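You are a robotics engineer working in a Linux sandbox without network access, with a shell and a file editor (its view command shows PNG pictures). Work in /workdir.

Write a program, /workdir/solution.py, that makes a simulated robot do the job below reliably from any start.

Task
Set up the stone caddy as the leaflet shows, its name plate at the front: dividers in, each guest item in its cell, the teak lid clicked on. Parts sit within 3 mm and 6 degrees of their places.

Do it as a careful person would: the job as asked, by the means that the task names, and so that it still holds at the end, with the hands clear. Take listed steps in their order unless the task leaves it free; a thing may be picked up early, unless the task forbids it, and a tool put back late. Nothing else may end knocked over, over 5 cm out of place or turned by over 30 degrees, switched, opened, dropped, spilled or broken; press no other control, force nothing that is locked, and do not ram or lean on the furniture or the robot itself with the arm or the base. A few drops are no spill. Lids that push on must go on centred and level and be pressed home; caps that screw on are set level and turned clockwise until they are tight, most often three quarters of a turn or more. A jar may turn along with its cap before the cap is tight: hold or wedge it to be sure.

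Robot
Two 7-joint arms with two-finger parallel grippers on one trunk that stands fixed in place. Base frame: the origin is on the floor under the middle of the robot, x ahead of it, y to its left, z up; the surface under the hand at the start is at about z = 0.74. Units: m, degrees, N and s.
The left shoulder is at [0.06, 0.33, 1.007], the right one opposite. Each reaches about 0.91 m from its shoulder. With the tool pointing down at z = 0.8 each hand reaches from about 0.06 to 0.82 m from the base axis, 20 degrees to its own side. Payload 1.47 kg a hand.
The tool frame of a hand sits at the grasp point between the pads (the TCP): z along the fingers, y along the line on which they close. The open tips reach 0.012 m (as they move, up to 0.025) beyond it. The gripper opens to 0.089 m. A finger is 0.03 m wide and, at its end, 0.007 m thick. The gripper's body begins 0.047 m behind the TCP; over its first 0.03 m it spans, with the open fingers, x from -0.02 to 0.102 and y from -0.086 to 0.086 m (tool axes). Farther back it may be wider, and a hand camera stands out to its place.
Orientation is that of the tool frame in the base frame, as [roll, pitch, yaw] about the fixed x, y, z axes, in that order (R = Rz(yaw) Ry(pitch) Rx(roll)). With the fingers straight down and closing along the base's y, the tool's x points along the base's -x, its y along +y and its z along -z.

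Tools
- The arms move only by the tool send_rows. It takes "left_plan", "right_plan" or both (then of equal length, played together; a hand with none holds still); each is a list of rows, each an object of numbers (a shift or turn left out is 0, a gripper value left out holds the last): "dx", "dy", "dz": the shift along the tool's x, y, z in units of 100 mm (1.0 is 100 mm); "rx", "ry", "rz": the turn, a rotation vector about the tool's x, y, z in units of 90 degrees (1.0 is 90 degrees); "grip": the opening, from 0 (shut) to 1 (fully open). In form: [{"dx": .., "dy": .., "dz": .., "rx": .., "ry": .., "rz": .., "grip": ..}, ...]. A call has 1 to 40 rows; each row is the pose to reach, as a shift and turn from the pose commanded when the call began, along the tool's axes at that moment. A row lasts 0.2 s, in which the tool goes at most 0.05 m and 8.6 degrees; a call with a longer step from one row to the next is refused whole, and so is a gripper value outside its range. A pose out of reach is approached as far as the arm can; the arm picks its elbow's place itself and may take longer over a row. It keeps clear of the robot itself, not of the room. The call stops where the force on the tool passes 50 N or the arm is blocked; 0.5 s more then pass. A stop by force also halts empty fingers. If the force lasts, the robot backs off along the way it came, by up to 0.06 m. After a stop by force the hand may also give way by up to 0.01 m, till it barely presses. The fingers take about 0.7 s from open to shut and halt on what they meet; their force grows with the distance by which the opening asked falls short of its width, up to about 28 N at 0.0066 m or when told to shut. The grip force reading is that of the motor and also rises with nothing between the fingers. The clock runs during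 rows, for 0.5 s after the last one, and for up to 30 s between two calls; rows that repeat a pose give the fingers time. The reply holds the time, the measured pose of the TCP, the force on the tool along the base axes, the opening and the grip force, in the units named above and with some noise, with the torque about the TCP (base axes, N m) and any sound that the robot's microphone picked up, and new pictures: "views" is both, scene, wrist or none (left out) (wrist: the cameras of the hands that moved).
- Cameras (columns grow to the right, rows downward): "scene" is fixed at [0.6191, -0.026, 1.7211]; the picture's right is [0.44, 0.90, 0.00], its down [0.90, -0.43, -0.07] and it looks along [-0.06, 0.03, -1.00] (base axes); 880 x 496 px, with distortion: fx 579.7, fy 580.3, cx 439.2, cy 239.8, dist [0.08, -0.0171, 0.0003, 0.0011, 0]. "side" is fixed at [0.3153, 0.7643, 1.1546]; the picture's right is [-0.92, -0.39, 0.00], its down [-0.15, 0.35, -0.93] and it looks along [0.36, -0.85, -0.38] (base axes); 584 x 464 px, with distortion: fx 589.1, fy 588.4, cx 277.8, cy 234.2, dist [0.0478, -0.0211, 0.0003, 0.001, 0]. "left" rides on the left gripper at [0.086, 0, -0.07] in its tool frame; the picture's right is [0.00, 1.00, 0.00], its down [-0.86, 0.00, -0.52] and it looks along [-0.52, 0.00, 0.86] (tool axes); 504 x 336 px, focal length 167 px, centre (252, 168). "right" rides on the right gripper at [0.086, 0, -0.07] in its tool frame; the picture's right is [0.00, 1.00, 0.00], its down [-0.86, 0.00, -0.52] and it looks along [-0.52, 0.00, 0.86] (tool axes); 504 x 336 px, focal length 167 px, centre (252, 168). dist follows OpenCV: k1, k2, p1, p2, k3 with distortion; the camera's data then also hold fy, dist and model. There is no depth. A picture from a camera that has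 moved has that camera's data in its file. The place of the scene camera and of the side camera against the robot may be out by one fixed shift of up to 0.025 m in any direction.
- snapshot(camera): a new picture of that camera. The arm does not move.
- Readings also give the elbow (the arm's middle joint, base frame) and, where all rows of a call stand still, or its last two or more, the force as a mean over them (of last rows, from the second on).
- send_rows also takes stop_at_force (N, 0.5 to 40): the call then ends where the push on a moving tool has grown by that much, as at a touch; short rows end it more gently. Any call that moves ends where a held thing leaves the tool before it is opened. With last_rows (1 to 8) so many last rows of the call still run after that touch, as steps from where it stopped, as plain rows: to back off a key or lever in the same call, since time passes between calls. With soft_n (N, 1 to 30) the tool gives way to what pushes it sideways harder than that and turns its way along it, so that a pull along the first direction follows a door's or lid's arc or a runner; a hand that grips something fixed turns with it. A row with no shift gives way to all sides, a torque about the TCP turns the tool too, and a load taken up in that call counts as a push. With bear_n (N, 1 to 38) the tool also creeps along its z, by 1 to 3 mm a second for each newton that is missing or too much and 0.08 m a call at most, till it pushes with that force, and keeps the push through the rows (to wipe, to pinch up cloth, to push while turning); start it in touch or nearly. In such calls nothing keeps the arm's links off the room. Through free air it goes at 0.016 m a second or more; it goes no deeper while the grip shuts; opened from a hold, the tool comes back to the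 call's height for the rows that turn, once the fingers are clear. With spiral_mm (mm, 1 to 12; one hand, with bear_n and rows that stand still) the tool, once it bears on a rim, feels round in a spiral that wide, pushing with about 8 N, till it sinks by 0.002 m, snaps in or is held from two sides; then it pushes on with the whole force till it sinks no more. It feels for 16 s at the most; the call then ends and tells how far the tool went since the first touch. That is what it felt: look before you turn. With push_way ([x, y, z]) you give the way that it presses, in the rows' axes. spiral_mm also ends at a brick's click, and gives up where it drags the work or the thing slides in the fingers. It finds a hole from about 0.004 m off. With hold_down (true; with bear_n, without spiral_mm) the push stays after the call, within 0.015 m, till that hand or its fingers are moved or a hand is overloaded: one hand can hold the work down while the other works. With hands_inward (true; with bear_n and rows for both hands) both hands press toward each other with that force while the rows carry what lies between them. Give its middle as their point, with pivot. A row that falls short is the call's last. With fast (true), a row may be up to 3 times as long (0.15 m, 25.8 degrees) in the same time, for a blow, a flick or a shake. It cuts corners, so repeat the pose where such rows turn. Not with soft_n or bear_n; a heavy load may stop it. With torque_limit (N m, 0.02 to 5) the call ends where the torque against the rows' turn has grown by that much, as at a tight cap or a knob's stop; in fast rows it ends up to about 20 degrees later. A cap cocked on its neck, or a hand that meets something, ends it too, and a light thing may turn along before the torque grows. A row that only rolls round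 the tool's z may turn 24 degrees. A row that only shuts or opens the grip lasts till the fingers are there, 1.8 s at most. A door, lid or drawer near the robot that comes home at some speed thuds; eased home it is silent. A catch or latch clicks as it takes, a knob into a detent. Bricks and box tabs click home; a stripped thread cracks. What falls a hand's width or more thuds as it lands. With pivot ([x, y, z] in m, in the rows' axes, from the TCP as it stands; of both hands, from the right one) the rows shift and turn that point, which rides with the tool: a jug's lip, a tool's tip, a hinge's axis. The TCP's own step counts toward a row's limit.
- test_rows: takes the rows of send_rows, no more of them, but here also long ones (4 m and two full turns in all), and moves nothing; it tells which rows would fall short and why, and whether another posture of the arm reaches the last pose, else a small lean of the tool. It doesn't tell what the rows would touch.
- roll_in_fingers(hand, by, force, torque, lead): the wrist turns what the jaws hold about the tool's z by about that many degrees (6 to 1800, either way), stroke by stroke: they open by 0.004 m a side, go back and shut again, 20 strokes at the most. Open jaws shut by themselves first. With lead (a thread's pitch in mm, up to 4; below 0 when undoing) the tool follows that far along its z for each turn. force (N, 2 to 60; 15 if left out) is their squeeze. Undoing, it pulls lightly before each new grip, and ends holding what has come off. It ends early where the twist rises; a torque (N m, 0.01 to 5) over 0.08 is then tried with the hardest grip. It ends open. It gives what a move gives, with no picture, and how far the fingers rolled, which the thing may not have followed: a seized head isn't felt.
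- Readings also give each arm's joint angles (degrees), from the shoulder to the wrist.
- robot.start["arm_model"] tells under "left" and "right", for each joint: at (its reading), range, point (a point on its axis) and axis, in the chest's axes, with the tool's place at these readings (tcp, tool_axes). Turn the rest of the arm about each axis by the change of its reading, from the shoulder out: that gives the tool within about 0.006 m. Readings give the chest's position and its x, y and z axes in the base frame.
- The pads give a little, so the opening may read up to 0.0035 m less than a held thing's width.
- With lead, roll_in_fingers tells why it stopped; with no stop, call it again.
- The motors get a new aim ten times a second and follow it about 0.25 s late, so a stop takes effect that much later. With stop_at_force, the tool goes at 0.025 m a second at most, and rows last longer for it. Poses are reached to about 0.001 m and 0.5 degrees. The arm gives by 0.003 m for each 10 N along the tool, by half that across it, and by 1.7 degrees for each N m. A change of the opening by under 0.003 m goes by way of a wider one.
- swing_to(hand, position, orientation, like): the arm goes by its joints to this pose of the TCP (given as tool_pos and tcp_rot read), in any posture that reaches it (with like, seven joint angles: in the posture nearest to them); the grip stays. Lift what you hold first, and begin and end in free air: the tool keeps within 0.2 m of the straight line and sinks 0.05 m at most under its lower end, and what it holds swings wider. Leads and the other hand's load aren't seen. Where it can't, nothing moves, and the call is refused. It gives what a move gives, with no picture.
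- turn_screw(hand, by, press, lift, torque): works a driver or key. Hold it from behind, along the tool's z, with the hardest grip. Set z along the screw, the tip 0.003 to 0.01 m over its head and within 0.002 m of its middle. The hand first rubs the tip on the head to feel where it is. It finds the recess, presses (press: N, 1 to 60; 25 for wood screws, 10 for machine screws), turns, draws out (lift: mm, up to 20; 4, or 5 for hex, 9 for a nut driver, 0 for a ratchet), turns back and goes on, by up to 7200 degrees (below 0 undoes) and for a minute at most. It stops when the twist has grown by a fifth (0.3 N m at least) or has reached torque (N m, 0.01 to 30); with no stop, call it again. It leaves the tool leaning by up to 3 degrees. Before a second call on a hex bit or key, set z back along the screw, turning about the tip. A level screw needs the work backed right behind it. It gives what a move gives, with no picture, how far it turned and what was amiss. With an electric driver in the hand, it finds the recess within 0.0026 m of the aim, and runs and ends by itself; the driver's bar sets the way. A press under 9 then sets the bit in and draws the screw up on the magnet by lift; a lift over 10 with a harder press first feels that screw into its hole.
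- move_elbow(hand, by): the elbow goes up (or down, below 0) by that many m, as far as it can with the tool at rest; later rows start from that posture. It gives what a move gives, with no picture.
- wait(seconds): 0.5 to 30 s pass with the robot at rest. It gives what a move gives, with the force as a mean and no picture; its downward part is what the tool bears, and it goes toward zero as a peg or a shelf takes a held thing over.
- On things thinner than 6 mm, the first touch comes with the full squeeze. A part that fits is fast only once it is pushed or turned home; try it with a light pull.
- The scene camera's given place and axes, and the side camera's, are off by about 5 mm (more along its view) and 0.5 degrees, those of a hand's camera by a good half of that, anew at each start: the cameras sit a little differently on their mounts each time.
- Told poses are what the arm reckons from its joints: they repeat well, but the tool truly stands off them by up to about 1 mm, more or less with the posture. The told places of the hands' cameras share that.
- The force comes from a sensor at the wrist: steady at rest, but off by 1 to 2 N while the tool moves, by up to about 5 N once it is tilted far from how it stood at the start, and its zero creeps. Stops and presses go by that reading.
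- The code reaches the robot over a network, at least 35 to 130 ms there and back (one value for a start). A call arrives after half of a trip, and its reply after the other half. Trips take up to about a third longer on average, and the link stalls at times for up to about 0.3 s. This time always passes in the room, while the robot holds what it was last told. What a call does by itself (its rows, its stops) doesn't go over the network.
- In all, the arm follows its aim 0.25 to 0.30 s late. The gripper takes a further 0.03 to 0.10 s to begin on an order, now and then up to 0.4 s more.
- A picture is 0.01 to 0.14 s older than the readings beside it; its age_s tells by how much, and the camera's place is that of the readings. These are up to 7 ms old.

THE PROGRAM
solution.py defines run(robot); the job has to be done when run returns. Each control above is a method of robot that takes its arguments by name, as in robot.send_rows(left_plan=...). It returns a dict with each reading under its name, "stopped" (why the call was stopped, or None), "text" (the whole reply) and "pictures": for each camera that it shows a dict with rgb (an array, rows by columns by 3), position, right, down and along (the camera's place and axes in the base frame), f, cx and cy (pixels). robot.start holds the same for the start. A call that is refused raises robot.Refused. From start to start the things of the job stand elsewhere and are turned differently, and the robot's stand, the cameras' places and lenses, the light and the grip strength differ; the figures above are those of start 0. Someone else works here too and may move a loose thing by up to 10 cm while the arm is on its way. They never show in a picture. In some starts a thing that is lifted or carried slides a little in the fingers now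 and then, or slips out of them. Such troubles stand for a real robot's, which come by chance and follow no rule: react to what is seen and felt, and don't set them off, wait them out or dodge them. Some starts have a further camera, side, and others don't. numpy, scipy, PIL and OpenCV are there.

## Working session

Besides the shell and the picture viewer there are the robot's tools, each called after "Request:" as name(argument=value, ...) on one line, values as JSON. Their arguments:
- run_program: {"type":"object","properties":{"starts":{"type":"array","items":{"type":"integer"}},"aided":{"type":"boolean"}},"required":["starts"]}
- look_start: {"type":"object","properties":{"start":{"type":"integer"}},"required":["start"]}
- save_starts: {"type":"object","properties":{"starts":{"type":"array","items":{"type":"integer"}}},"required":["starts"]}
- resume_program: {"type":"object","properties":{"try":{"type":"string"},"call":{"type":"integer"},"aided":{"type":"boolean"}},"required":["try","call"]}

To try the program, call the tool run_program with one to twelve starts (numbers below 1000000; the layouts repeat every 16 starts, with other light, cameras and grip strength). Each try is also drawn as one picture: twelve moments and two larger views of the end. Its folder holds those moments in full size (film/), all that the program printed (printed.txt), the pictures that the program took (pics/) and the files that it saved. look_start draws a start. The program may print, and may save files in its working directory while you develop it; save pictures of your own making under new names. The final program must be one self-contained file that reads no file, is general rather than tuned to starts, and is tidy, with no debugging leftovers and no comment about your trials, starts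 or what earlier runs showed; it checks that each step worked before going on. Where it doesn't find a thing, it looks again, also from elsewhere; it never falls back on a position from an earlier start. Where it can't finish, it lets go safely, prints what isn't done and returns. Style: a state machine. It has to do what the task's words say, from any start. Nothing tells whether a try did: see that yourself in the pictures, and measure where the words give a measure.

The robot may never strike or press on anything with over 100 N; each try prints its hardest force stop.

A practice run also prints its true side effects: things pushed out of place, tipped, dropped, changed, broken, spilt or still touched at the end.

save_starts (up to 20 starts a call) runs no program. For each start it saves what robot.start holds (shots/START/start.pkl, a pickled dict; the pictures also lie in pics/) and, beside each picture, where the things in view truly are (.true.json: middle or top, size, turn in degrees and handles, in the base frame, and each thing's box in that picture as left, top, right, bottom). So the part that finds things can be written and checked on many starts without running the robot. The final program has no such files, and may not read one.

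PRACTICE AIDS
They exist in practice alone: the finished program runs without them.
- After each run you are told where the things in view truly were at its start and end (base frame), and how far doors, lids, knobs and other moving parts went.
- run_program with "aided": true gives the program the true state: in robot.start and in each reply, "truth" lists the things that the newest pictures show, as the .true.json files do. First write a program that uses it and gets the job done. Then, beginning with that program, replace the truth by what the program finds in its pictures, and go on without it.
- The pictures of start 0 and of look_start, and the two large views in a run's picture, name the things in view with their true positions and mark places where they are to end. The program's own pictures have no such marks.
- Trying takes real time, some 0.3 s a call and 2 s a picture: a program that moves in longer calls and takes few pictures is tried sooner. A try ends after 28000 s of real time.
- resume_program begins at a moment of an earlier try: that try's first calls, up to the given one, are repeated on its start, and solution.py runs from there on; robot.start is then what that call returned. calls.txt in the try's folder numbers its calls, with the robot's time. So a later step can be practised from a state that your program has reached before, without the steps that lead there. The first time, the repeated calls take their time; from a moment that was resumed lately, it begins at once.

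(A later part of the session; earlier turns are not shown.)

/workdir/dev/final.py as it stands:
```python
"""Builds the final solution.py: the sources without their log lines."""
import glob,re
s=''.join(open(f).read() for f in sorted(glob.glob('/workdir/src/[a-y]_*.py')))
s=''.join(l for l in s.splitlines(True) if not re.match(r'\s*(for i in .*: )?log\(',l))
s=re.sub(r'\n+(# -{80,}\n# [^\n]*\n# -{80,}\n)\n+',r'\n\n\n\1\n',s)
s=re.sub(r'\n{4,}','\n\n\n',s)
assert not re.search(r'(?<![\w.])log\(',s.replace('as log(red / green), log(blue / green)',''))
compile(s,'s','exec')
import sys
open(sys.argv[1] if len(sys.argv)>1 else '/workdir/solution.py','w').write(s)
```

```bash
cd /workdir; cp solution.py dev/solution_devbuild_tmp.py; python dev/final.py; cmp solution.py dev/final_v1.py && echo same; wc -l solution.py src/*; ls runs | tail -20
```

```text
same
  2211 solution.py
    23 src/a_head.py
   207 src/b_geometry.py
    71 src/b_gripper.py
   243 src/c_parts.py
   232 src/d_vision.py
   192 src/e_search.py
   340 src/f_world.py
   137 src/g_arms.py
   306 src/h_planning.py
   477 src/i_job.py
  4439 total
034_start36
034_start37
035_start30
036_start30
037_start30
038_start30
039_start200
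039_start201
039_start202
039_start203
039_start204
039_start205
039_start206
039_start207
039_start208
039_start209
039_start210
039_start211
040_start203
040_start209
```

```bash
cd /workdir; cat src/i_job.py
```

```text
# ---------------------------------------------------------------------------------------------
# The job
# ---------------------------------------------------------------------------------------------

class Job:
    """The state machine. Each state is a method that returns the next state, or raises a
    Setback, which leads to the state recover."""

    MOST_ATTEMPTS = 30      # picks and setbacks, for any one part

    def __init__(self, robot):
        self.robot, self.world = robot, World()
        self.hands = [Hand(robot, 'left', 1), Hand(robot, 'right', -1)]
        self.scene = None                   # the newest view of the fixed camera
        self.hand, self.part, self.grasp = self.hands[0], None, None
        self.errand = None                  # the state for which the held part was taken
        self.way = []                       # the poses through which the caddy is to slide
        self.caddy_set = None               # where the caddy was found fit to be filled
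        self.attempts = collections.Counter()
        self.fumbles = 0                    # setbacks since the held part was taken

    def run(self):
        state = self.survey
        while state:
            try:
                state = state()
            except (Setback, self.robot.Refused) as setback:
                print('Setback:', setback)
                self.attempts[self.part] += 1
                state = self.recover
            if state and self.attempts[self.part] > self.MOST_ATTEMPTS:
                state = self.give_up

    # The states that see and decide

    def survey(self):
        """With the arms out of the way, sees where everything is."""
        for hand in self.hands:
            self.withdraw(hand)
        self.scene = self.snapshot('scene')
        self.world.survey(self.scene)
        if self.world.caddy.pose is None:
            return self.search
        return self.choose if self.world.front_known else self.read_plate

    def search(self):
        """Looks from elsewhere for what the fixed camera doesn't show. A part that isn't on the
        table may lie on the caddy."""
        world = self.world
        thing = world.caddy if world.caddy.pose is None else self.part
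        for view in self.other_views():
            if world.find(view, thing):
                return self.choose if world.front_known else self.read_plate
        if thing is self.part and thing.fell_near is None:
            thing.lose(world.caddy.middle)
        raise Setback('the %s is not to be seen' % thing.name)

    def read_plate(self):
        """Looks at the caddy's long sides from close by, to learn which has the name plate.
        If it shows on neither, the caddy is turned, so that its far side can be seen better."""
        world, caddy = self.world, self.world.caddy
        hand = self.nearest(caddy.middle)
        near_side = caddy.pose[:3, 1] * -np.sign(caddy.pose[0, 1])
        view = self.view_from(hand, caddy.middle + (0, 0, 0.13), bearing(near_side) + 45)
        world.measure_caddy([view], not world.fixes[hand.name].any())
        world.align_scene(self.scene)
        front = -near_side
        for side, askew in ((near_side, 0), (-near_side, 0), (near_side, 40), (near_side, -40)):
            place = caddy.middle + apply(turn('z', askew), side * 0.07) + (0, 0, 0.11)
            if world.plate_shows(self.view_from(hand, place, bearing(side) + askew), side):
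                front, world.front_known = side, True
                break
        caddy.pose = caddy.pose @ turn('z', 180 * (caddy.pose[:3, 1] @ front > 0))
        return self.survey if world.front_known else self.choose

    def choose(self):
        """Decides what is to be done next, and by which hand."""
        state = self.next_step()
        needs_camera = state in (self.examine, self.pick_to_shift, self.pick_to_insert)
        return self.calibrate if needs_camera and not self.hand.calibrated else state

    def calibrate(self):
        """Views the caddy from all round, to learn how the hand's camera sits on its mount."""
        world, hand, caddy = self.world, self.hand, self.world.caddy
        yaws = sorted((yaw_of(caddy.pose) + 45 + 90 * i for i in range(4)),
                      key=lambda yaw: hand.roll(pointing_down(*caddy.middle, yaw)))
        views = [self.view_from(hand, caddy.middle + (0, 0, 0.085), yaw) for yaw in yaws]
        world.measure_caddy(views, True)
        if not any(hand.calibrated for hand in self.hands):
            world.align_scene(self.scene)
        hand.calibrated = True
        return self.choose

    def examine(self):
        """Looks from three sides at a part that has fallen, to learn how it lies; and squarely at
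        its faces, as long as it is in doubt which way up it is."""
        world, hand, part = self.world, self.hand, self.part
        spot = world.likely_spot(self.scene, part)
        ahead = bearing(spot - hand.shoulder) + 20 * (self.attempts[part] % 3 - 1)
        views = [self.view_from(hand, spot + (0, 0, 0.09), ahead + yaw) for yaw in (-110, 0, 110)]
        part.pose = None
        if part is world.loose()[0] and not self.way and world.sits(views, part):
            return self.press if part is world.lid else self.tick_off
        if not world.locate(views, part, spot):
            self.attempts[part] += 1
            part.looked.append(spot)
            return self.search
        for side in [part.pose[:3, :3] @ way for _, way, _ in part.marks]:
            if part.in_doubt and abs(side[2]) < 0.7:
                place = part.middle + side * 0.06 + (0, 0, 0.06)
                views.append(self.view_from(hand, place, bearing(side)))
                world.judge_way_up(views, part)
        return self.choose

    # The states that handle things

    def slide(self):
        """Takes the caddy by a wall, and slides it over the table."""
        world, caddy, way, start = self.world, self.world.caddy, self.way, self.way[0]
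        self.attempts[None] += 1
        while len(way) > 1:
            hand, grip, count = plan_wall_grip(world, self.hands, way)
            self.travel(hand, hand.drawn_in(shift(z=0.07) @ caddy.pose @ grip), 0.036)
            world.measure_caddy([hand.look(world.fixes)], not world.fixes[hand.name].any())
            if length((caddy.pose - way[0])[:3, 3]) > 0.012:
                raise Setback('the caddy is not where it was')
            hand.follow([shift(z=0.03) @ caddy.pose @ grip], 0.02)
            if hand.feel(caddy.pose @ grip, 6, 0.005):
                raise Setback('the fingers met something beside the wall of the caddy')
            hand.grip(0)
            try:
                if abs(hand.gap - WALL) < 0.004:
                    hand.follow([pose @ grip for pose in way[1:count]], 0.015, rest=2)
                if abs(hand.gap - WALL) > 0.004:
                    raise Setback('the fingers lost the wall of the caddy')
                moved = hand.pose @ inverse(grip)
                world.move_caddy(standing(*moved[:2, 3], TABLE, yaw_of(moved)))
            finally:
                hand.grip(0.03)
                hand.follow([hand.drawn_in(shift(z=0.05) @ hand.aim)])
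            way = way[count - 1:]
        self.way, self.caddy_set = [], caddy.middle
        if length((way[0] - start)[:2, 3]) > 0.05:
            for hand in self.hands:
                hand.calibrated = False
        return self.survey

    def pick_to_shift(self):
        """Takes a part that is in the way, out of a serving hand's reach, or fallen."""
        self.attempts[self.part] += 1
        self.errand = self.put_right
        self.take(self.part.grasps)
        return self.errand

    def put_right(self):
        """A divider goes from hand to hand till one has it by a grasp that stands."""
        return self.hand_over if self.part.is_divider and not self.grasp.stands else self.set_down

    def drag(self):
        """Moves a part that the fingers can't get round away from what it lies on or against."""
        part = self.part
        self.attempts[part] += 1
        hand, tool, gap, stroke = plan_drag(self.world, self.hands, part)
        part.tried.append(tips_of(tool, gap))
        self.travel(hand, shift(z=0.03) @ tool, gap)
        bears = hand.feel(shift(z=-0.008 if gap else 0) @ tool, 4, 0.002)
        hand.feel(shift(*stroke - (0, 0, 0.001 * bears)) @ hand.aim, 10 if bears else 5)
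        log('dragged', part.name, gap * 1000, bears, stroke * 1000, (hand.pose - tool)[:3, 3] * 1000, hand.load[0])
        part.lose(part.middle + (hand.pose - tool)[:3, 3])
        hand.follow([hand.drawn_in(shift(*unit(stroke) * -0.003 + (0, 0, 0.04)) @ hand.aim)], 0.01)
        return self.survey

    def hand_over(self):
        """Passes the held divider to the other hand."""
        world, giver, part = self.world, self.hand, self.part
        taker = self.hands[self.hands.index(giver) - 1]
        meeting, grasp, taking = plan_meeting(giver, taker)
        self.travel(giver, meeting)
        tool = giver.pose @ taking
        taker.follow(plan_route(world, taker, tool @ shift(z=-0.08), 0.035), opening=0.035)
        taker.follow([tool @ shift(z=-0.03)], 0.02)
        if not taker.feel(tool, 4):
            taker.grip(grasp.shut)
        log('taker', taker.gap * 1000, taker.load[0], 'slant', grasp.slant)
        if not grasp.holds(taker.gap):
            taker.grip(0.035)
            taker.follow([tool @ shift(z=-0.08)], 0.02)
            raise Setback('the %s hand missed the %s' % (taker.name, part.name))
        self.let_go(0.008, 0.08)
        self.now_holds(taker, grasp, inverse(grasp.pose))
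        return self.put_right

    def set_down(self):
        """Puts the held part on a free spot of the table, upright if the grasp allows."""
        world, hand, part = self.world, self.hand, self.part
        servers = serving(self.hands, self.way[-1] if self.way else world.caddy.pose)
        spot = plan_spot(world, hand, part, self.grasp, servers, self.way)
        tool = spot @ inverse(hand.hold)
        self.travel(hand, shift(z=0.016) @ tool)
        hand.feel(shift(z=-0.006) @ tool, 3, 0.002)
        self.let_go(0.008)
        part.pose, part.rest = spot, 'upright' if self.grasp.stands else 'fallen'
        if part.in_doubt:
            part.fell_near = part.middle
        return self.survey

    def pick_to_insert(self):
        self.attempts[self.part] += 1
        self.errand = self.insert
        self.take([self.part.head])
        return self.errand

    def insert(self):
        """Brings the held part over its place, sights it in, and lowers it till it sits."""
        world, hand, part = self.world, self.hand, self.part
        spin = plan_insertion(world, hand, part)
        above = shift(z=part.entry + 0.014) @ world.place_of(part) @ spin @ inverse(hand.hold)
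        while not part.is_divider and world.hidden([(above @ hand.hold)[:3, 3]],
                                                   apply(above, CAMERA_MOUNT))[0]:
            above = shift(z=0.005) @ above
        self.travel(hand, hand.drawn_in(above))
        world.sight_in(hand.look(world.fixes), hand)
        seat = world.place_of(part) @ spin @ inverse(hand.hold)
        hand.settle(shift(z=part.entry + 0.008) @ seat)
        if not self.lower(seat):
            hand.follow([shift(z=part.entry + 0.014) @ seat], 0.01)
            raise Setback('the %s does not go home' % part.name)
        self.let_go(0.0013 if part is world.lid else PLAY)
        return self.check

    def check(self):
        """Looks whether the part, let go, sits at its place."""
        world, hand, part = self.world, self.hand, self.part
        hand.follow([hand.drawn_in(shift(z=0.02) @ hand.aim)])
        if not world.sits([hand.look(world.fixes)], part):
            part.lose(part.middle)
            raise Setback('the %s does not sit at its place' % part.name)
        return self.press if part is world.lid else self.tick_off

    def press(self):
        """Presses on the lid with the finger tips, harder and harder, till it has snapped, has
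        sunk home and bears a firm push. Each step makes up for the arm's giving way sideways."""
        hand, lid = self.hand, self.part
        top = pointing_down(*apply(lid.pose, (0, 0, lid.top + tip_reach(0))), yaw_of(hand.aim))
        self.travel(hand, shift(z=0.012) @ top, 0)
        if hand.feel(shift(z=-0.004) @ top, 2.5, 0.0015):
            touch = hand.pose
            for step in range(10):
                x, y, z = (touch - hand.pose)[:3, 3]
                home = step >= 5 and z > 0.0008 and self.snapped()
                if home or not hand.send([shift(x, y, -0.002) @ hand.aim] * 2):
                    break
                log('press', step, (hand.pose - top)[:3, 3] * 1000, hand.load[0])
        hand.follow([shift(z=0.02) @ top], 0.01)
        if not self.snapped():
            lid.lose(lid.middle)
            raise Setback('the lid does not click')
        return self.tick_off

    def tick_off(self):
        self.part.placed = True
        return self.survey

    def recover(self):
        """Goes on after a setback: with the part if it is still held, else from a new survey.
        Every second time the part is put down instead, to be looked at and taken afresh."""
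        hand, part = self.hand, self.hand.held
        if part:
            hand.grip(self.grasp.shut)
            if self.grasp.holds(hand.gap):
                self.fumbles += 1
                if self.fumbles % 2:
                    return self.errand
                part.in_doubt = True
                return self.set_down
            hand.held = None
            part.lose(hand.pose[:3, 3])
        return self.survey

    def finish(self):
        """With the hands away, makes sure that the items all show in their cells."""
        for self.part in self.world.missing(self.scene):
            self.part.lose(self.part.middle)
            raise Setback('the %s is not in its cell' % self.part.name)
        print('The caddy is set up.')

    def give_up(self):
        """Puts down what is held, draws the hands back, and tells what is left."""
        hand, self.part = self.hand, self.hand.held
        with contextlib.suppress(Setback, self.robot.Refused):
            if hand.held:
                self.set_down()
        with contextlib.suppress(Setback, self.robot.Refused):
            if hand.held:
                hand.feel(shift(z=TABLE - hand.aim[2, 3]) @ hand.aim, 3)
                self.let_go(0.008)
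            for hand in self.hands:
                self.withdraw(hand)
        left = [part.name for part in self.world.loose()]
        print('Not done:', ', '.join(left or ['the name plate is not at the front']))

    # Decisions, moves and looks that the states are made of

    def next_step(self):
        """Fallen parts are looked at first; then the caddy is set, and the next part goes in."""
        world, caddy = self.world, self.world.caddy
        for self.part in world.loose():
            if self.part.fell_near is not None:
                self.hand = self.nearest(self.part.fell_near)
                return self.examine
        self.part = None
        if (self.caddy_set is None or length(caddy.middle - self.caddy_set) > 0.02
                or abs(wrap(yaw_of(caddy.pose) - FRONT_YAW)) > 4
                or not serving(self.hands, caddy.pose)):
            self.way, blockers = plan_slide(world, self.hands)
            if blockers:
                return self.step_to_shift(blockers[0])
            if self.way:
                return self.slide
            self.caddy_set = caddy.middle
        if not world.loose():
            return self.finish
        self.part = part = world.loose()[0]
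        if part.pose is None:
            return self.search
        plan = plan_pick(world, serving(self.hands, caddy.pose), part, part.pose, [part.head])
        if plan is None or part.rest == 'astray':
            return self.step_to_shift(part)
        self.hand = plan[0]
        return self.pick_to_insert

    def step_to_shift(self, part):
        """A part that no hand can take is freed of a neighbour, or else dragged out."""
        self.part = part
        plan = plan_pick(self.world, self.hands, part, part.pose, part.grasps)
        if plan is None:
            other = hemming(self.world, self.hands, part)
            plan = other and plan_pick(self.world, self.hands, other, other.pose, other.grasps)
            if plan is None:
                return self.drag
            self.part = other
        self.hand = plan[0]
        return self.pick_to_shift

    def nearest(self, place):
        return min(self.hands, key=lambda hand: length(place - hand.shoulder))

    def snapped(self):
        return any('snap' in hand.sounds for hand in self.hands)

    def travel(self, hand, goal, opening=None):
        for other in self.hands:
            if other is not hand:
                self.withdraw(other)
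        hand.follow(plan_route(self.world, hand, goal, opening), opening=opening, rest=1)

    def withdraw(self, hand):
        if not hand.parked:
            roll = hand.wound()
            if hand.pose[2, 3] < 0.95 or abs(roll) > 120:
                x, y, _ = hand.shoulder + unit((hand.pose[:3, 3] - hand.shoulder) * (1, 1, 0)) * 0.4
                goal = pointing_down(x, y, 1.0, hand.azimuth(hand.pose) + np.clip(roll, -110, 110))
                hand.follow(plan_route(self.world, hand, goal, None))
            hand.park()

    def snapshot(self, camera):
        picture = self.robot.snapshot(camera=camera)['pictures'][camera]
        return View(camera, picture, self.world.fixes)

    def view_from(self, hand, place, yaw):
        """A picture from about this place: not too near the shoulder, and as much higher as keeps
        the hand clear."""
        away = (np.array(place) - hand.shoulder)[:2]
        x, y, z = *hand.shoulder[:2] + unit(away) * max(length(away), 0.25), place[2]
        roll = np.clip(hand.roll(pointing_down(x, y, z, yaw)), 5 - MOST_ROLL, MOST_ROLL - 5)
        yaw, skin = bearing(away) + roll, gripper_points(FULL_GAP)
        while self.world.clearance(apply(hand.drawn_in(pointing_down(x, y, z, yaw)), skin)) < 0.016:
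            x, z = x - 0.004, z + 0.006
        self.travel(hand, hand.drawn_in(pointing_down(x, y, z, yaw)), FULL_GAP)
        return hand.look(self.world.fixes)

    def other_views(self):
        """Views of the table by each hand in turn, taken as they are asked for."""
        for hand, (x, y, yaw) in itertools.product(self.hands, ((0.6, 0.1, 90), (0.5, 0.25, -90))):
            yield self.view_from(hand, (x, y * hand.side, 0.98), yaw * hand.side)

    def take(self, grasps):
        """Looks at the part from one side and from close above, then takes it and lifts it."""
        world, hand, part = self.world, self.hand, self.part

        def plan():
            found = plan_pick(world, [hand], part, part.pose, grasps)
            if found is None:
                raise Setback('the %s hand cannot take the %s' % (hand.name, part.name))
            return found[1:]

        grasp, part.pose, play = plan()
        tool, top = part.pose @ grasp.pose, apply(part.pose, part.shape.corners)[:, 2].max()
        roll = hand.roll(tool)
        yaw = hand.azimuth(tool) + roll - np.copysign(60, roll)
        views = [self.view_from(hand, (*part.middle[:2], top + 0.055), yaw)]
        world.refine(views, part)
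        grasp, part.pose, play = plan()
        tool, opening = part.pose @ grasp.pose, grasp.width + 2 * play
        back = (top + 0.008 - apply(tool, (0, 0, tip_reach(grasp.width)))[2]) / -tool[2, 2]
        self.travel(hand, hand.drawn_in(tool @ shift(z=-back - 0.02)), opening)
        hand.follow([hand.drawn_in(tool @ shift(z=-back))], 0.02, rest=1)
        world.refine(views + [hand.look(world.fixes)], part)
        tool = part.pose @ grasp.pose
        hand.follow([hand.drawn_in(tool @ shift(z=-back))])
        part.tried.append(tips_of(tool, grasp.width))
        if hand.feel(tool, 5, 0.005):
            hand.follow([hand.aim @ shift(z=-back)])
            part.fell_near = part.middle
            raise Setback('the fingers met something beside the %s' % part.name)
        hand.follow([tool], rest=1)
        hold = inverse(grasp.pose)
        hold[[0, 2], 3] = (inverse(hand.pose) @ part.pose)[[0, 2], 3]
        hand.grip(grasp.shut)
        log('grip', part.name, hand.gap * 1000, hand.reply[hand.name + '_grip_force'], 'slant', grasp.slant, 'lean', lean_of(tool @ DOWN), 'play', play * 1000)
        if not grasp.holds(hand.gap):
            hand.grip(opening)
            hand.follow([hand.aim @ shift(z=-back)])
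            raise Setback('the fingers missed the %s' % part.name)
        self.now_holds(hand, grasp, hold)
        hand.follow([shift(z=0.015) @ hand.aim], 0.005)

    def now_holds(self, hand, grasp, hold):
        self.hand, self.grasp, self.fumbles = hand, grasp, 0
        hand.held, hand.hold = self.part, hold
        self.part.pose, self.part.held, self.part.tried = None, True, []
        for either in self.hands:
            either.sounds = ''

    def lower(self, seat):
        """Lowers the held part gently. Where it catches, edges away from the touch and goes on.
        Tells whether the tool came down to the seat."""
        hand, part = self.hand, self.part
        free = hand.load
        for _ in range(8):
            hand.feel(shift(z=seat[2, 3] - 0.004 - hand.aim[2, 3]) @ hand.aim, 2.5, 0.0015)
            height = hand.pose[2, 3] - seat[2, 3]
            log('lower', part.name, 'at', untwist(inverse(seat) @ hand.pose)[:3] * 1000, np.degrees(untwist(inverse(seat) @ hand.pose)[3:]))
            if not self.grasp.holds(hand.gap):
                raise Setback('the %s has slipped out' % part.name)
            if height < 0.002:
                return True
            hand.follow([shift(z=-0.0012) @ hand.aim], rest=2)
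            force, torque = (hand.load - free) @ hand.pose[:3, :3]
            log('   push', untwist(inverse(seat) @ hand.pose)[:3] * 1000, force, torque)
            if force[2] > -0.7:
                continue
            if height < min(0.012, part.entry / 2):
                return True
            step = np.clip(0.0004 * force[:2], -0.0006, 0.0006)
            if not part.is_divider:     # a high touch is on a divider, a low one on the rim
                outward = self.world.caddy.pose[:3, :2] @ np.sign(part.home[:2, 3])
                step += (0.0007 if height > 0.036 else -0.0007) * outward @ hand.pose[:3, :2]
            elif abs(force[1]) < -0.7 * force[2]:       # the torque tells which end touches
                touch = -torque[1] / force[2] - hand.hold[0, 3]
                step[0] -= 0.0007 * np.sign(touch) * (abs(touch) > 0.025)
            hand.follow([shift(z=0.003) @ hand.aim @ shift(*step)], rest=2)
        return False

    def let_go(self, play, away=0.02):
        """Opens the fingers, and draws them back till they are so far away from the part."""
        hand, part = self.hand, self.hand.held
        part.pose, part.held, hand.held = hand.pose @ hand.hold, False, None
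        depth = tip_reach(self.grasp.width) - apply(hand.hold, part.shape.corners)[:, 2].min()
        hand.grip(self.grasp.width + 2 * play)
        hand.follow([hand.drawn_in(hand.aim @ shift(z=-depth - away))], 0.01)


def run(robot):
    Job(robot).run()
```

```bash
cd /workdir; cat src/a_head.py src/g_arms.py src/b_gripper.py
```

```text
"""Sets up the amenity caddy as its leaflet shows.

The caddy is slid to a place within reach, its name plate toward the robot. Then the long
divider, the two short ones, the three bottles, the two boxes and the jar go in, and the teak
lid is clicked onto the jar. A state machine drives the work; each step is checked by sight
and touch before the next begins.

Things are found by their colours in the fixed camera, and measured by fitting the edges of
their shapes in the hand cameras. Units: metres, degrees and newtons, in the base frame.
A pose is a 4 x 4 matrix. A thing's own frame stands on the middle of its foot, z up.
"""
import collections
import contextlib
import functools
import itertools

import cv2
import numpy as np
from scipy.spatial.transform import Rotation


class Setback(Exception):
    """A step didn't work out."""


# ---------------------------------------------------------------------------------------------
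# The arms
# ---------------------------------------------------------------------------------------------

MOST_STRETCH, MOST_ROLL = 0.641, 160


def pointing_down(x, y, z, yaw):
    """The tool's pose with the fingers straight down and the camera on the bearing yaw."""
    return standing(x, y, z, yaw) @ DOWN


def between(start, end, stride, swing=8.0):
    """Poses along the straight way to end, at most stride and swing apart."""
    step = untwist(inverse(start) @ end)
    count = int(np.ceil(max(length(step[:3]) / stride, np.degrees(length(step[3:])) / swing, 0.5)))
    return [start @ twist(step * i / count) for i in range(1, count + 1)]


def through(poses, stride, swing=8.0):
    """The same, from the first of the poses through all the others."""
    return [step for a, b in zip(poses, poses[1:]) for step in between(a, b, stride, swing)]


class Hand:
    """One arm, moved by the poses of its tool."""

    def __init__(self, robot, name, side):
        self.robot, self.name, self.side = robot, name, side
        self.shoulder = np.array([0.06, 0.33 * side, 1.007])
        self.sounds = ''                    # what was heard in its moves since the last pick
        self.read(robot.start)
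        self.aim = self.pose
        self.held = self.hold = None        # the part in the fingers, and its pose in the tool
        self.parked = self.calibrated = False

    def read(self, reply):
        self.reply = reply
        self.sounds += reply.get('heard', '')
        self.pose = shift(*reply[self.name + '_tool_pos'])
        angles = reply[self.name + '_tcp_rot']
        self.pose[:3, :3] = Rotation.from_euler('xyz', angles, degrees=True).as_matrix()
        self.gap = reply[self.name + '_finger_gap']
        force = reply.get(self.name + '_mean force', reply[self.name + '_force'])
        self.load = np.array([force, reply[self.name + '_wrist_torque']], float)

    def stretch(self, pose):
        """How far the arm has to span from the shoulder to the wrist."""
        span = pose[:3, 3] - 0.247 * pose[:3, 2] - self.shoulder
        along = span @ pose[:3, 2]
        return np.hypot(along, length(span - along * pose[:3, 2]) - 0.076)

    def azimuth(self, pose):
        return bearing(pose[:3, 3] - self.shoulder)

    def roll(self, pose):
        """The turn of the last joint: 0 with the camera away from the shoulder."""
        yaw = np.degrees(np.arctan2(pose[1, 0] + pose[0, 1], pose[0, 0] - pose[1, 1]))
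        return wrap(yaw - self.azimuth(pose))

    def wound(self):
        """The present roll, on the side to which the last joint is truly turned."""
        joint = self.reply[self.name + '_joint angles'][6] * self.side
        return joint + wrap(self.roll(self.aim) - joint)

    def reaches(self, pose):
        return (self.stretch(pose) < MOST_STRETCH + 1e-4 and abs(self.roll(pose)) < MOST_ROLL
                and length((pose[:3, 3] - 0.247 * pose[:3, 2] - self.shoulder)[:2]) > 0.2)

    def drawn_in(self, pose):
        """The pose, brought toward the shoulder as far as the arm's length asks."""
        while self.stretch(pose) > MOST_STRETCH:
            pose = shift(*unit((self.shoulder - pose[:3, 3])[:2]) * 0.002) @ pose
        return pose

    def send(self, poses, opening=None, **options):
        """Runs rows through the poses; tells whether they ran to their end."""
        self.parked = False
        for first in range(0, len(poses), 20):
            rows = []
            for pose in poses[first:first + 20]:
                step = untwist(inverse(self.aim) @ pose) * np.repeat((10, 2 / np.pi), 3)
                rows.append(dict(zip(('dx', 'dy', 'dz', 'rx', 'ry', 'rz'), step.tolist())))
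                if opening is not None:
                    rows[-1]['grip'] = float(min(opening / FULL_GAP, 1))
            self.read(self.robot.send_rows(**{self.name + '_plan': rows}, **options))
            self.aim = pose
            short = length((self.pose - pose)[:3, 3]) > 0.006 and 'of reach' in self.reply['text']
            if short or self.reply['stopped']:
                self.aim = self.pose
                return False
        return True

    def follow(self, poses, stride=0.04, opening=None, rest=0):
        """Goes through the poses in free air, and rests for so many rows at the last."""
        way = through([self.aim] + poses, stride)
        if not self.send(way + way[-1:] * rest, opening):
            why = self.reply['stopped'] or 'out of reach'
            raise Setback('the %s hand was stopped: %s' % (self.name, why))

    def feel(self, goal, force, stride=0.004):
        """Goes straight toward the goal; tells whether it touched something before."""
        start = self.aim
        if self.send(between(start, goal, stride), stop_at_force=force):
            return False
        way = unit((goal - start)[:3, 3])
        self.aim = shift(*way * (way @ (self.pose - goal)[:3, 3])) @ goal
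        return True

    def grip(self, opening):
        self.send([self.aim], opening)

    def settle(self, goal):
        """Comes down onto the goal closely. The arm doesn't follow very small steps, so each
        correction goes by way of a pose above, turned a little."""
        for _ in range(5):
            self.follow([goal @ shift(z=-0.005) @ turn('z', 3)] * 2 + [goal], rest=3)
            miss = untwist(inverse(goal) @ self.pose)
            if length(miss[:2]) < 0.0004 and np.degrees(np.abs(miss[3:])).max() < 0.25:
                break
            self.aim = goal @ twist(0.6 * miss)

    def look(self, fixes):
        self.send([self.aim] * 2, views='wrist')
        return View(self.name, self.reply['pictures'][self.name], fixes, self.pose, self.gap)

    def park(self):
        """Swings in beside the trunk, clear of the cameras' sight, with the elbow up."""
        if not self.parked:
            place = [0.27, 0.41 * self.side, 1.0]
            azimuth = bearing(place - self.shoulder)
            self.read(self.robot.swing_to(
                hand=self.name, position=place, orientation=[180.0, 0.0, 90.0 * self.side],
                like=[-azimuth * self.side, 0, 0, 110, 0, 60, 90 - abs(azimuth)]))
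            self.aim, self.parked = self.pose, True


# ---------------------------------------------------------------------------------------------
# The gripper
# ---------------------------------------------------------------------------------------------

DOWN = turn('x', 180)
FULL_GAP = 0.0889
CAMERA_MOUNT = (0.086, 0.0, -0.07)


def tip_reach(gap):
    """How far the finger tips reach beyond the TCP; they swing forward as they shut."""
    return np.sqrt(0.055 ** 2 - (gap / 2 - 0.009) ** 2) - 0.0299


def finger_blocks(gap):
    tip, blocks = tip_reach(gap), []
    for s in (-1, 1):
        inner = s * gap / 2
        blocks += [Block((-0.016, 0.016), (inner, inner + s * 0.007), (tip - 0.040, tip)),
                   Block((-0.016, 0.016), (inner, inner + s * 0.013), (tip - 0.045, tip - 0.017)),
                   Block((-0.020, 0.020), (inner, inner + s * 0.020), (tip - 0.056, tip - 0.037)),
                   Block((-0.020, 0.020), (inner, inner + s * 0.036), (tip - 0.075, tip - 0.050)),
                   Block((-0.020, 0.020), (s * 0.01, inner + s * 0.042), (-0.09, tip - 0.066))]
    return blocks


def bulk_solids():
    """The gripper's body, its camera and the wrist."""
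    return [Block((-0.022, 0.022), (-0.05, 0.05), (-0.08, -0.047)),
            Block((0.02, 0.106), (-0.025, 0.025), (-0.16, -0.058)),
            Drum(0.045, -0.16, -0.075), Drum(0.06, -0.32, -0.16)]


@functools.lru_cache(maxsize=200)
def gripper_points(gap):
    """Points on the skin of the whole gripper, closer together on the fingers."""
    blocks = finger_blocks(gap)
    return np.vstack([block.skin(0.008) for block in blocks[:4] + blocks[5:9]]
                     + [solid.skin(0.02) for solid in blocks[4::5] + bulk_solids()])


def tips_of(tool, gap):
    return tool @ shift(z=tip_reach(gap))


class Grasp:
    """A way to hold a part: where on it the finger tips are, its width there, and how the tool
    is turned, all in the part's frame. A gentle grasp squeezes with about 10 N, which dents no
    carton. By a grasp that stands, the part can be stood on the table."""

    def __init__(self, tips, width, gentle=False, way=DOWN):
        self.tips, self.width, self.gentle = np.array(tips, float), width, gentle
        self.shut = max(width - (0.0032 if gentle else 0.008), 0)
        self.pose = shift(*tips) @ way @ shift(z=-tip_reach(width))
        self.slant = lean_of(way @ DOWN)
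        self.stands = self.slant < 50

    def slanted(self, slant, size):
        """The same, with the tool leaning from the axis of a part of this size. The fingers stay
        short of the side and of the end to which they point, since it may rest on either."""
        way = DOWN @ turn('y', slant)
        across, along = 0.002 + 0.016 * np.abs(way[[0, 2], 0])
        x = np.sign(way[0, 2]) * min(0.005, self.width / 2 - across)
        z = max(self.tips[2], along) if abs(slant) <= 90 else min(self.tips[2], size - along)
        return Grasp((x, 0, z), self.width, self.gentle, way)

    def holds(self, gap):
        """Whether fingers that were told to shut on the part have it, by the gap that is left."""
        return (self.shut + self.width) / 2 < gap < self.width + 0.004
```

```bash
cd /workdir; cat src/h_planning.py
```

```text
# ---------------------------------------------------------------------------------------------
# Planning
# ---------------------------------------------------------------------------------------------

FRONT_YAW = -90.0       # the caddy's yaw with its name plate toward the robot
PLAY = 0.003            # how far each finger opens to let go of something
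FORK = 0.014            # the gap between the finger tips for dragging something


def swept(poses, points):
    return np.array([apply(pose, points) for pose in poses])


def plan_route(world, hand, goal, opening):
    """A way up, over and down to the goal, as low as the things between allow. A long way passes
    above all loose parts, since one may have been moved into it."""
    start, skin = hand.aim, gripper_points(max(opening or 0, hand.gap))
    if hand.held:
        skin = np.vstack([skin, apply(hand.hold, hand.held.shape.skin)])

    def clearance(poses):
        return world.clearance(swept(poses[:1] + through(poses, 0.01, 4), skin))

    turned = hand.roll(goal) - hand.wound() + wrap(hand.azimuth(goal) - hand.azimuth(start))
    tilted = untwist(inverse(start) @ turn('z', -turned) @ goal) * (0, 0, 0, 1, 1, 1)
    span = goal[:3, 3] - start[:3, 3]
    swing = np.hypot(turned, np.degrees(length(tilted)))
    count = int(max(length(span[:2]) / 0.03, swing / 7.5)) + 1
    at_ends = min(clearance([start]), clearance([goal]), 0.008) - 0.003
    lowest = max(start[2, 3], goal[2, 3])
    floor = TABLE + 0.02
    if length(span[:2]) > 0.05:
        floor = TABLE + max([0.012] + [part.top for part in world.loose() if not part.held]) + 0.008
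    for inward, height in itertools.product((0, 0.06, 0.12), lowest + np.arange(0, 0.25, 0.01)):
        over = []
        for s in np.linspace(0, 1, count + 1):
            pose = turn('z', turned * s) @ start @ twist(tilted * s)
            pose[:3, 3] = start[:3, 3] + span * s
            pose[:2, 3] += unit((hand.shoulder - pose[:3, 3])[:2]) * inward * np.sin(np.pi * s)
            pose[2, 3] = height
            over.append(pose)
        up, down = between(start, over[0], 0.02), between(over[-1], goal, 0.02)
        up, over, down = ([hand.drawn_in(pose) for pose in leg] for leg in (up, over, down))
        if (swept(over, skin)[..., 2].min() > floor and clearance(over) > 0.014
                and clearance([start] + up) > at_ends and clearance(over[-1:] + down) > at_ends):
            return up + over + over[-1:] + down
    raise Setback('there is no free way for the %s hand' % hand.name)


def plan_hold(world, hand, part, pose, grasp, play, least=0.001, taste=lambda tool: 0.0):
    """The best turn for the hand to hold the part at this pose, the fingers open by play.

    Returns its score and the part's pose, spun to suit; the score is None if nothing suits.
    """
    best = None, None
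    skin = gripper_points(grasp.width + 2 * play)
    for spun in (pose @ spin for spin in part.spins()):
        tool = spun @ grasp.pose
        way = [tool, tool @ shift(z=-0.015), tool @ shift(z=-0.03), shift(z=0.015) @ tool]
        if (abs(tool[2, 1]) > 0.72 or tool[2, 2] > -0.6 or not all(map(hand.reaches, way))
                or part.has_failed(tips_of(tool, grasp.width))):
            continue
        points = swept(way, skin)
        clearance = world.clearance(points, part)
        if clearance > least and points[..., 2].min() > TABLE + 0.001:
            score = (100 * min(clearance, 0.008) + taste(tool) - (hand.roll(tool) / 360) ** 2
                     - 5 * max(hand.stretch(tool) - 0.56, 0) - 3 * abs(tool[2, 1]))
            if best[0] is None or score > best[0]:
                best = score, spun
    return best


def plan_pick(world, hands, part, pose, grasps):
    """The best hand and grasp for taking the part at this pose, with the pose spun to suit and
    the fingers' play; None if there are none. Only where there is no other way may the fingers
    brush something."""
    for plays, least in (((0.012, 0.006), 0.001), ((0.002,), -0.002)):
        options = []
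        for hand, grasp, play in itertools.product(hands, grasps, plays):
            score, spun = plan_hold(world, hand, part, pose, grasp, play, least)
            if score is not None:
                tool = spun @ grasp.pose
                score += (10 * grasp.stands + 40 * play - lean_of(tool @ DOWN) / 60
                          - 0.3 * hand.stretch(tool) - 0.01 * grasps.index(grasp))
                options.append((score, hand, grasp, spun, play))
        if options:
            return max(options, key=lambda option: option[0])[1:]
    return None


def hemming(world, hands, part):
    """The loose item that keeps the hands from taking the part, if there is one."""
    near = [other for other in world.lying(part)
            if not other.is_divider and length(other.middle - part.middle) < 0.15]
    poses = {other: other.pose for other in near}
    try:
        for other in sorted(near, key=lambda other: length(other.middle - part.middle)):
            other.pose = None
            if plan_pick(world, hands, part, part.pose, part.grasps):
                return other
        return None
    finally:
        for other, pose in poses.items():
            other.pose = pose


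def lengthwise(part):
    """The bearing along which the part, seen from above, is longest."""
    return bearing(max((part.pose[:2, :3] * (part.shape.high - part.shape.low)).T, key=length))


def from_behind(part, stroke):
    """Poses of the tool from which the shut fingers would push the part, the lowest first."""
    def distance(tool):
        return part.shape.distance(apply(inverse(part.pose) @ tool, gripper_points(0))).min()

    top = apply(part.pose, part.shape.corners)[:, 2].max()
    for z, yaw in itertools.product(np.arange(TABLE + 0.002, top, 0.003), (90, -90, 0, 180)):
        tool = pointing_down(*part.middle[:2], z + tip_reach(0), bearing(stroke) + yaw)
        way = [shift(*-unit(stroke) * back) @ tool for back in np.arange(0, 0.12, 0.004)]
        distances = np.array([distance(pose) for pose in way])
        if distances.min() < -0.002 and distances[-1] > 0.003:
            yield way[np.flatnonzero(distances <= 0.003)[-1] + 1], 0


def from_above(part, stroke):
    """Poses of the tool with both finger tips, a little apart, resting on the part's top."""
    column = part.middle + np.arange(0, 0.07, 0.001)[:, None] * (0, 0, 1)
    top = column[part.shape.distance(apply(inverse(part.pose), column)) < 0][-1]
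    for lead, lean, flip in itertools.product((0, 0.01), (0, 30, -30), (0, 180)):
        tips = pointing_down(*top + unit(stroke) * lead, lengthwise(part) + flip)
        corner = shift(0.014 * np.sign(lean))
        yield tips @ corner @ turn('y', -lean) @ inverse(corner) @ shift(z=-tip_reach(FORK)), FORK


def plan_drag(world, hands, part):
    """How to move the part into free room without taking it: the hand, its pose and its gap to
    begin with, and the stroke."""
    def gain(stroke):
        rooms = [world.clearance(skin + stroke * s, part) for s in np.linspace(0, 1, 9)]
        squeeze = max(rooms[0] - min(rooms), 0)
        return np.mean(rooms) + rooms[-1] - 10 * squeeze - 0.2 * length(stroke)

    skin = apply(part.pose, part.shape.skin)
    strokes = [apply(turn('z', lengthwise(part) + heading), (size, 0, 0))
               for heading in range(0, 360, 30) for size in (0.04, 0.08)]
    for stroke in sorted(strokes, key=gain, reverse=True):
        for tool, gap in itertools.chain(from_behind(part, stroke), from_above(part, stroke)):
            way = [shift(z=0.03) @ tool] + between(tool, shift(*stroke) @ tool, 0.004) + [tool]
            able = [hand for hand in hands if all(map(hand.reaches, way))]
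            if (able and not part.has_failed(tips_of(tool, gap))
                    and world.clearance(swept(way, gripper_points(gap)), part) > 0.001):
                return min(able, key=lambda hand: hand.stretch(tool)), tool, gap, stroke
    raise Setback('no hand can get at the %s' % part.name)


def plan_insertion(world, hand, part):
    """How to spin the held part at its place so that the fingers have most room, and the camera
    looks from outside. Fingers may brush the cartons, which are loose in their cells."""
    def outward(tool):
        return 6 * length((apply(tool, CAMERA_MOUNT) - world.caddy.middle)[:2])

    place = world.place_of(part)
    score, spun = plan_hold(world, hand, part, place, part.head, PLAY, -0.004, outward)
    if score is None:
        raise Setback('the hand has no room at the place of the %s' % part.name)
    return inverse(place) @ spun


def serving(hands, caddy, spare=0.0):
    """The hands that reach every cell of a caddy that stands at this pose, with length to spare."""
    cells = apply(caddy, [(x, y, 0) for x in (-PITCH, PITCH) for y in (-PITCH / 2, PITCH / 2)])
    return [hand for hand in hands
            if all(hand.stretch(pointing_down(x, y, 0.96, 0)) < 0.635 - spare for x, y, _ in cells)]


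def distance_to_way(way, points):
    """How near the caddy comes to each point of the table as it passes through these poses."""
    local = swept([inverse(pose) for pose in way], points)
    return np.linalg.norm(np.maximum(np.abs(local[..., :2]) - CADDY_HALF, 0), axis=-1).min(0)


def slide_ways(start, x, y):
    """Ways to bring the caddy to a spot, front first: turning as it goes, or at one place."""
    span, turned = np.array([x, y]) - start[:2, 3], wrap(FRONT_YAW - yaw_of(start))
    moves = np.linspace(0, 1, int(length(span) / 0.015) + 2)
    turns = np.linspace(0, 1, int(abs(turned) / 6) + 2)
    stages = [[(s, s) for s in max(moves, turns, key=len)]]
    for at in (0, 0.5, 1):
        stages.append([(s, 0) for s in moves if s < at] + [(at, t) for t in turns]
                      + [(s, 1) for s in moves if s > at])
    return [[standing(*(start[:2, 3] + span * s), TABLE, yaw_of(start) + turned * t)
             for s, t in stage] for stage in stages]


def plan_slide(world, hands):
    """Where to slide the caddy so that the least has to be shifted: its way (empty if it may
    stay) and the parts that stand in that way."""
    start, loose = world.caddy.pose, world.lying()
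    middles = np.array([part.middle for part in loose]).reshape(-1, 3)
    sizes = np.array([np.linalg.norm((apply(part.pose, part.shape.corners) - part.middle)[:, :2],
                                     axis=1).max() for part in loose])
    fixed = np.array([part.is_divider for part in loose], bool)
    near = {hand: np.array([hand.stretch(pointing_down(x, y, 0.81, 0)) < MOST_STRETCH
                            for x, y, _ in middles], bool) for hand in hands}
    outline = world.caddy.shape.skin[world.caddy.shape.skin[:, 2] == 0]
    least_room = min(0.015, world.room_at(apply(start, outline)).min() - 0.003)

    ways = [[]] if abs(wrap(yaw_of(start) - FRONT_YAW)) < 3 else []
    for x, y in itertools.product(np.arange(0.48, 0.71, 0.02), np.arange(-0.12, 0.21, 0.02)):
        ways += slide_ways(start, x, y)
    best = np.inf, None, None
    for way in ways:
        end = way[-1] if way else start
        servers = serving(hands, end, 0.012 if way else 0)
        far = ~np.any([near[hand] for hand in servers], axis=0)
        if not servers or (far & fixed).any():
            continue
        blocking, cost = np.zeros(len(loose), bool), 0.8 * (len(servers) < len(hands))
        if way:
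            room = world.room_at(swept(way, outline)).min(1)
            if room.min() < max(least_room, 0.001) or room[-1] < 0.025:
                continue
            blocking = ~fixed & (distance_to_way(way, middles) < sizes + 0.016)
            cost += 0.5 + 2 * length((end - start)[:2, 3]) + 2 * abs(end[0, 3] - 0.56)
        cost += (far | blocking).sum()
        if cost < best[0]:
            best = cost, way, [part for part, blocks in zip(loose, blocking) if blocks]
    if best[1] is None:
        raise Setback('the caddy cannot be brought within reach')
    return best[1:]


def plan_wall_grip(world, hands, way):
    """The hand that can slide the caddy farthest along the way, its pose on it, and how far."""
    best, skin = (0, 0, None, None), gripper_points(0.036)
    height = FLOOR + 0.010 + tip_reach(WALL)
    walls = [(side, 0) for side in range(4)] + list(itertools.product((0, 2), (-PITCH, PITCH)))
    for hand, (side, along), flip in itertools.product(hands, walls, (0, 180)):
        place = turn('z', 90 * side) @ shift(along, CADDY_HALF[1 - side % 2] - WALL / 2, height)
        grip = place @ turn('z', flip) @ DOWN
        tools = [pose @ grip for pose in way]
        count = 0
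        while (count < len(way) and hand.reaches(shift(z=0.04) @ tools[count])
               and abs(hand.roll(tools[count]) - hand.roll(tools[max(count - 1, 0)])) < 90
               and world.clearance(apply(tools[count], skin), world.caddy) > 0.002):
            count += 1
        if count > 1:
            ease = -max(map(hand.stretch, tools[:count])) - 0.05 * (side % 2) - 3 * abs(along)
            best = max(best, (count, ease, hand, grip), key=lambda option: option[:2])
    if best[2] is None:
        raise Setback('no hand can take hold of the caddy')
    return best[2], best[3], best[0]


def plan_spot(world, hand, part, grasp, servers, way):
    """A free spot, off the caddy's way, where this hand can stand the part for a serving hand;
    or, if its grasp doesn't allow that, lay it down so that it can be stood from there."""
    lie = part.rests['upright' if grasp.stands else 'fallen'][0]
    takers = servers if grasp.stands else [hand]
    next_grasps = [part.head] if grasp.stands else [other for other in part.grasps if other.stands]
    needed = 0.03 + np.linalg.norm(apply(lie, part.shape.corners)[:, :2], axis=1).max()
    spots = GROUND[::5, ::5].reshape(-1, 2)
    spots = np.c_[spots, np.full(len(spots), TABLE + 0.007)]
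    spots = spots[(spots[:, 0] > 0.36) & (np.abs(spots[:, 1]) < 0.42)]
    space = np.min([distance_to_way(way + [world.caddy.pose], spots), world.room_at(spots)]
                   + [thing.shape.distance(apply(inverse(thing.pose), spots))
                      - 0.07 * (thing.rest in ('fallen', 'astray')) for thing in world.known(part)],
                   axis=0)
    cost = np.linalg.norm(spots - hand.pose[:3, 3], axis=1) - 5 * np.minimum(space, needed + 0.025)
    for x, y, _ in spots[space > needed][np.argsort(cost[space > needed])]:
        if all(taker.stretch(pointing_down(x, y, 0.9, 0)) > 0.6 for taker in takers):
            continue
        for askew in (0, 45, -45, 90, -90):
            pose = standing(x, y, TABLE, bearing(hand.shoulder - (x, y, 0)) + 90 + askew) @ lie
            _, spun = plan_hold(world, hand, part, pose, grasp, 0.008, 0.004)
            if spun is not None and plan_pick(world, takers, part, spun, next_grasps):
                return spun
    raise Setback('there is no free spot for the %s' % part.name)


def plan_meeting(giver, taker):
    """How a divider can pass between the two hands, each leaning in from its own side: the
    giver's pose, and the taker's grasp with its pose in the giver's tool. The more upright that
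    grasp is, the better."""
    part, options = giver.held, []
    body, ahead = Shape(*finger_blocks(giver.gap), *bulk_solids()), np.array([0, 0, 1])
    for grasp, spin in itertools.product(part.grasps, part.spins()):
        taking = giver.hold @ spin @ grasp.pose
        way = [taking @ shift(z=-back) for back in (0, 0.04, 0.08)]
        if (grasp.width > part.head.width or abs(taking[2, 2]) > 0.5
                or body.distance(swept(way, gripper_points(0.035))).min() < 0.008):
            continue
        across, down = unit(ahead - taking[:3, 2]), unit(ahead + taking[:3, 2])
        frame = shift(*apply(giver.hold, part.shape.middle))
        frame[:3, :3] = np.c_[np.cross(across, down), across, down]
        for yaw in range(-45, 46, 15):
            giving = pointing_down(0.52, 0, 0.94, yaw + 90 - 90 * giver.side) @ inverse(frame)
            if giver.reaches(giving) and taker.reaches(giving @ taking):
                strain = max(abs(giver.roll(giving)), abs(taker.roll(giving @ taking))) + abs(yaw)
                options.append((strain + 10 * grasp.slant, giving, grasp, taking))
    if not options:
        raise Setback('the hands cannot pass the %s between them' % part.name)
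    return min(options, key=lambda option: option[0])[1:]
```

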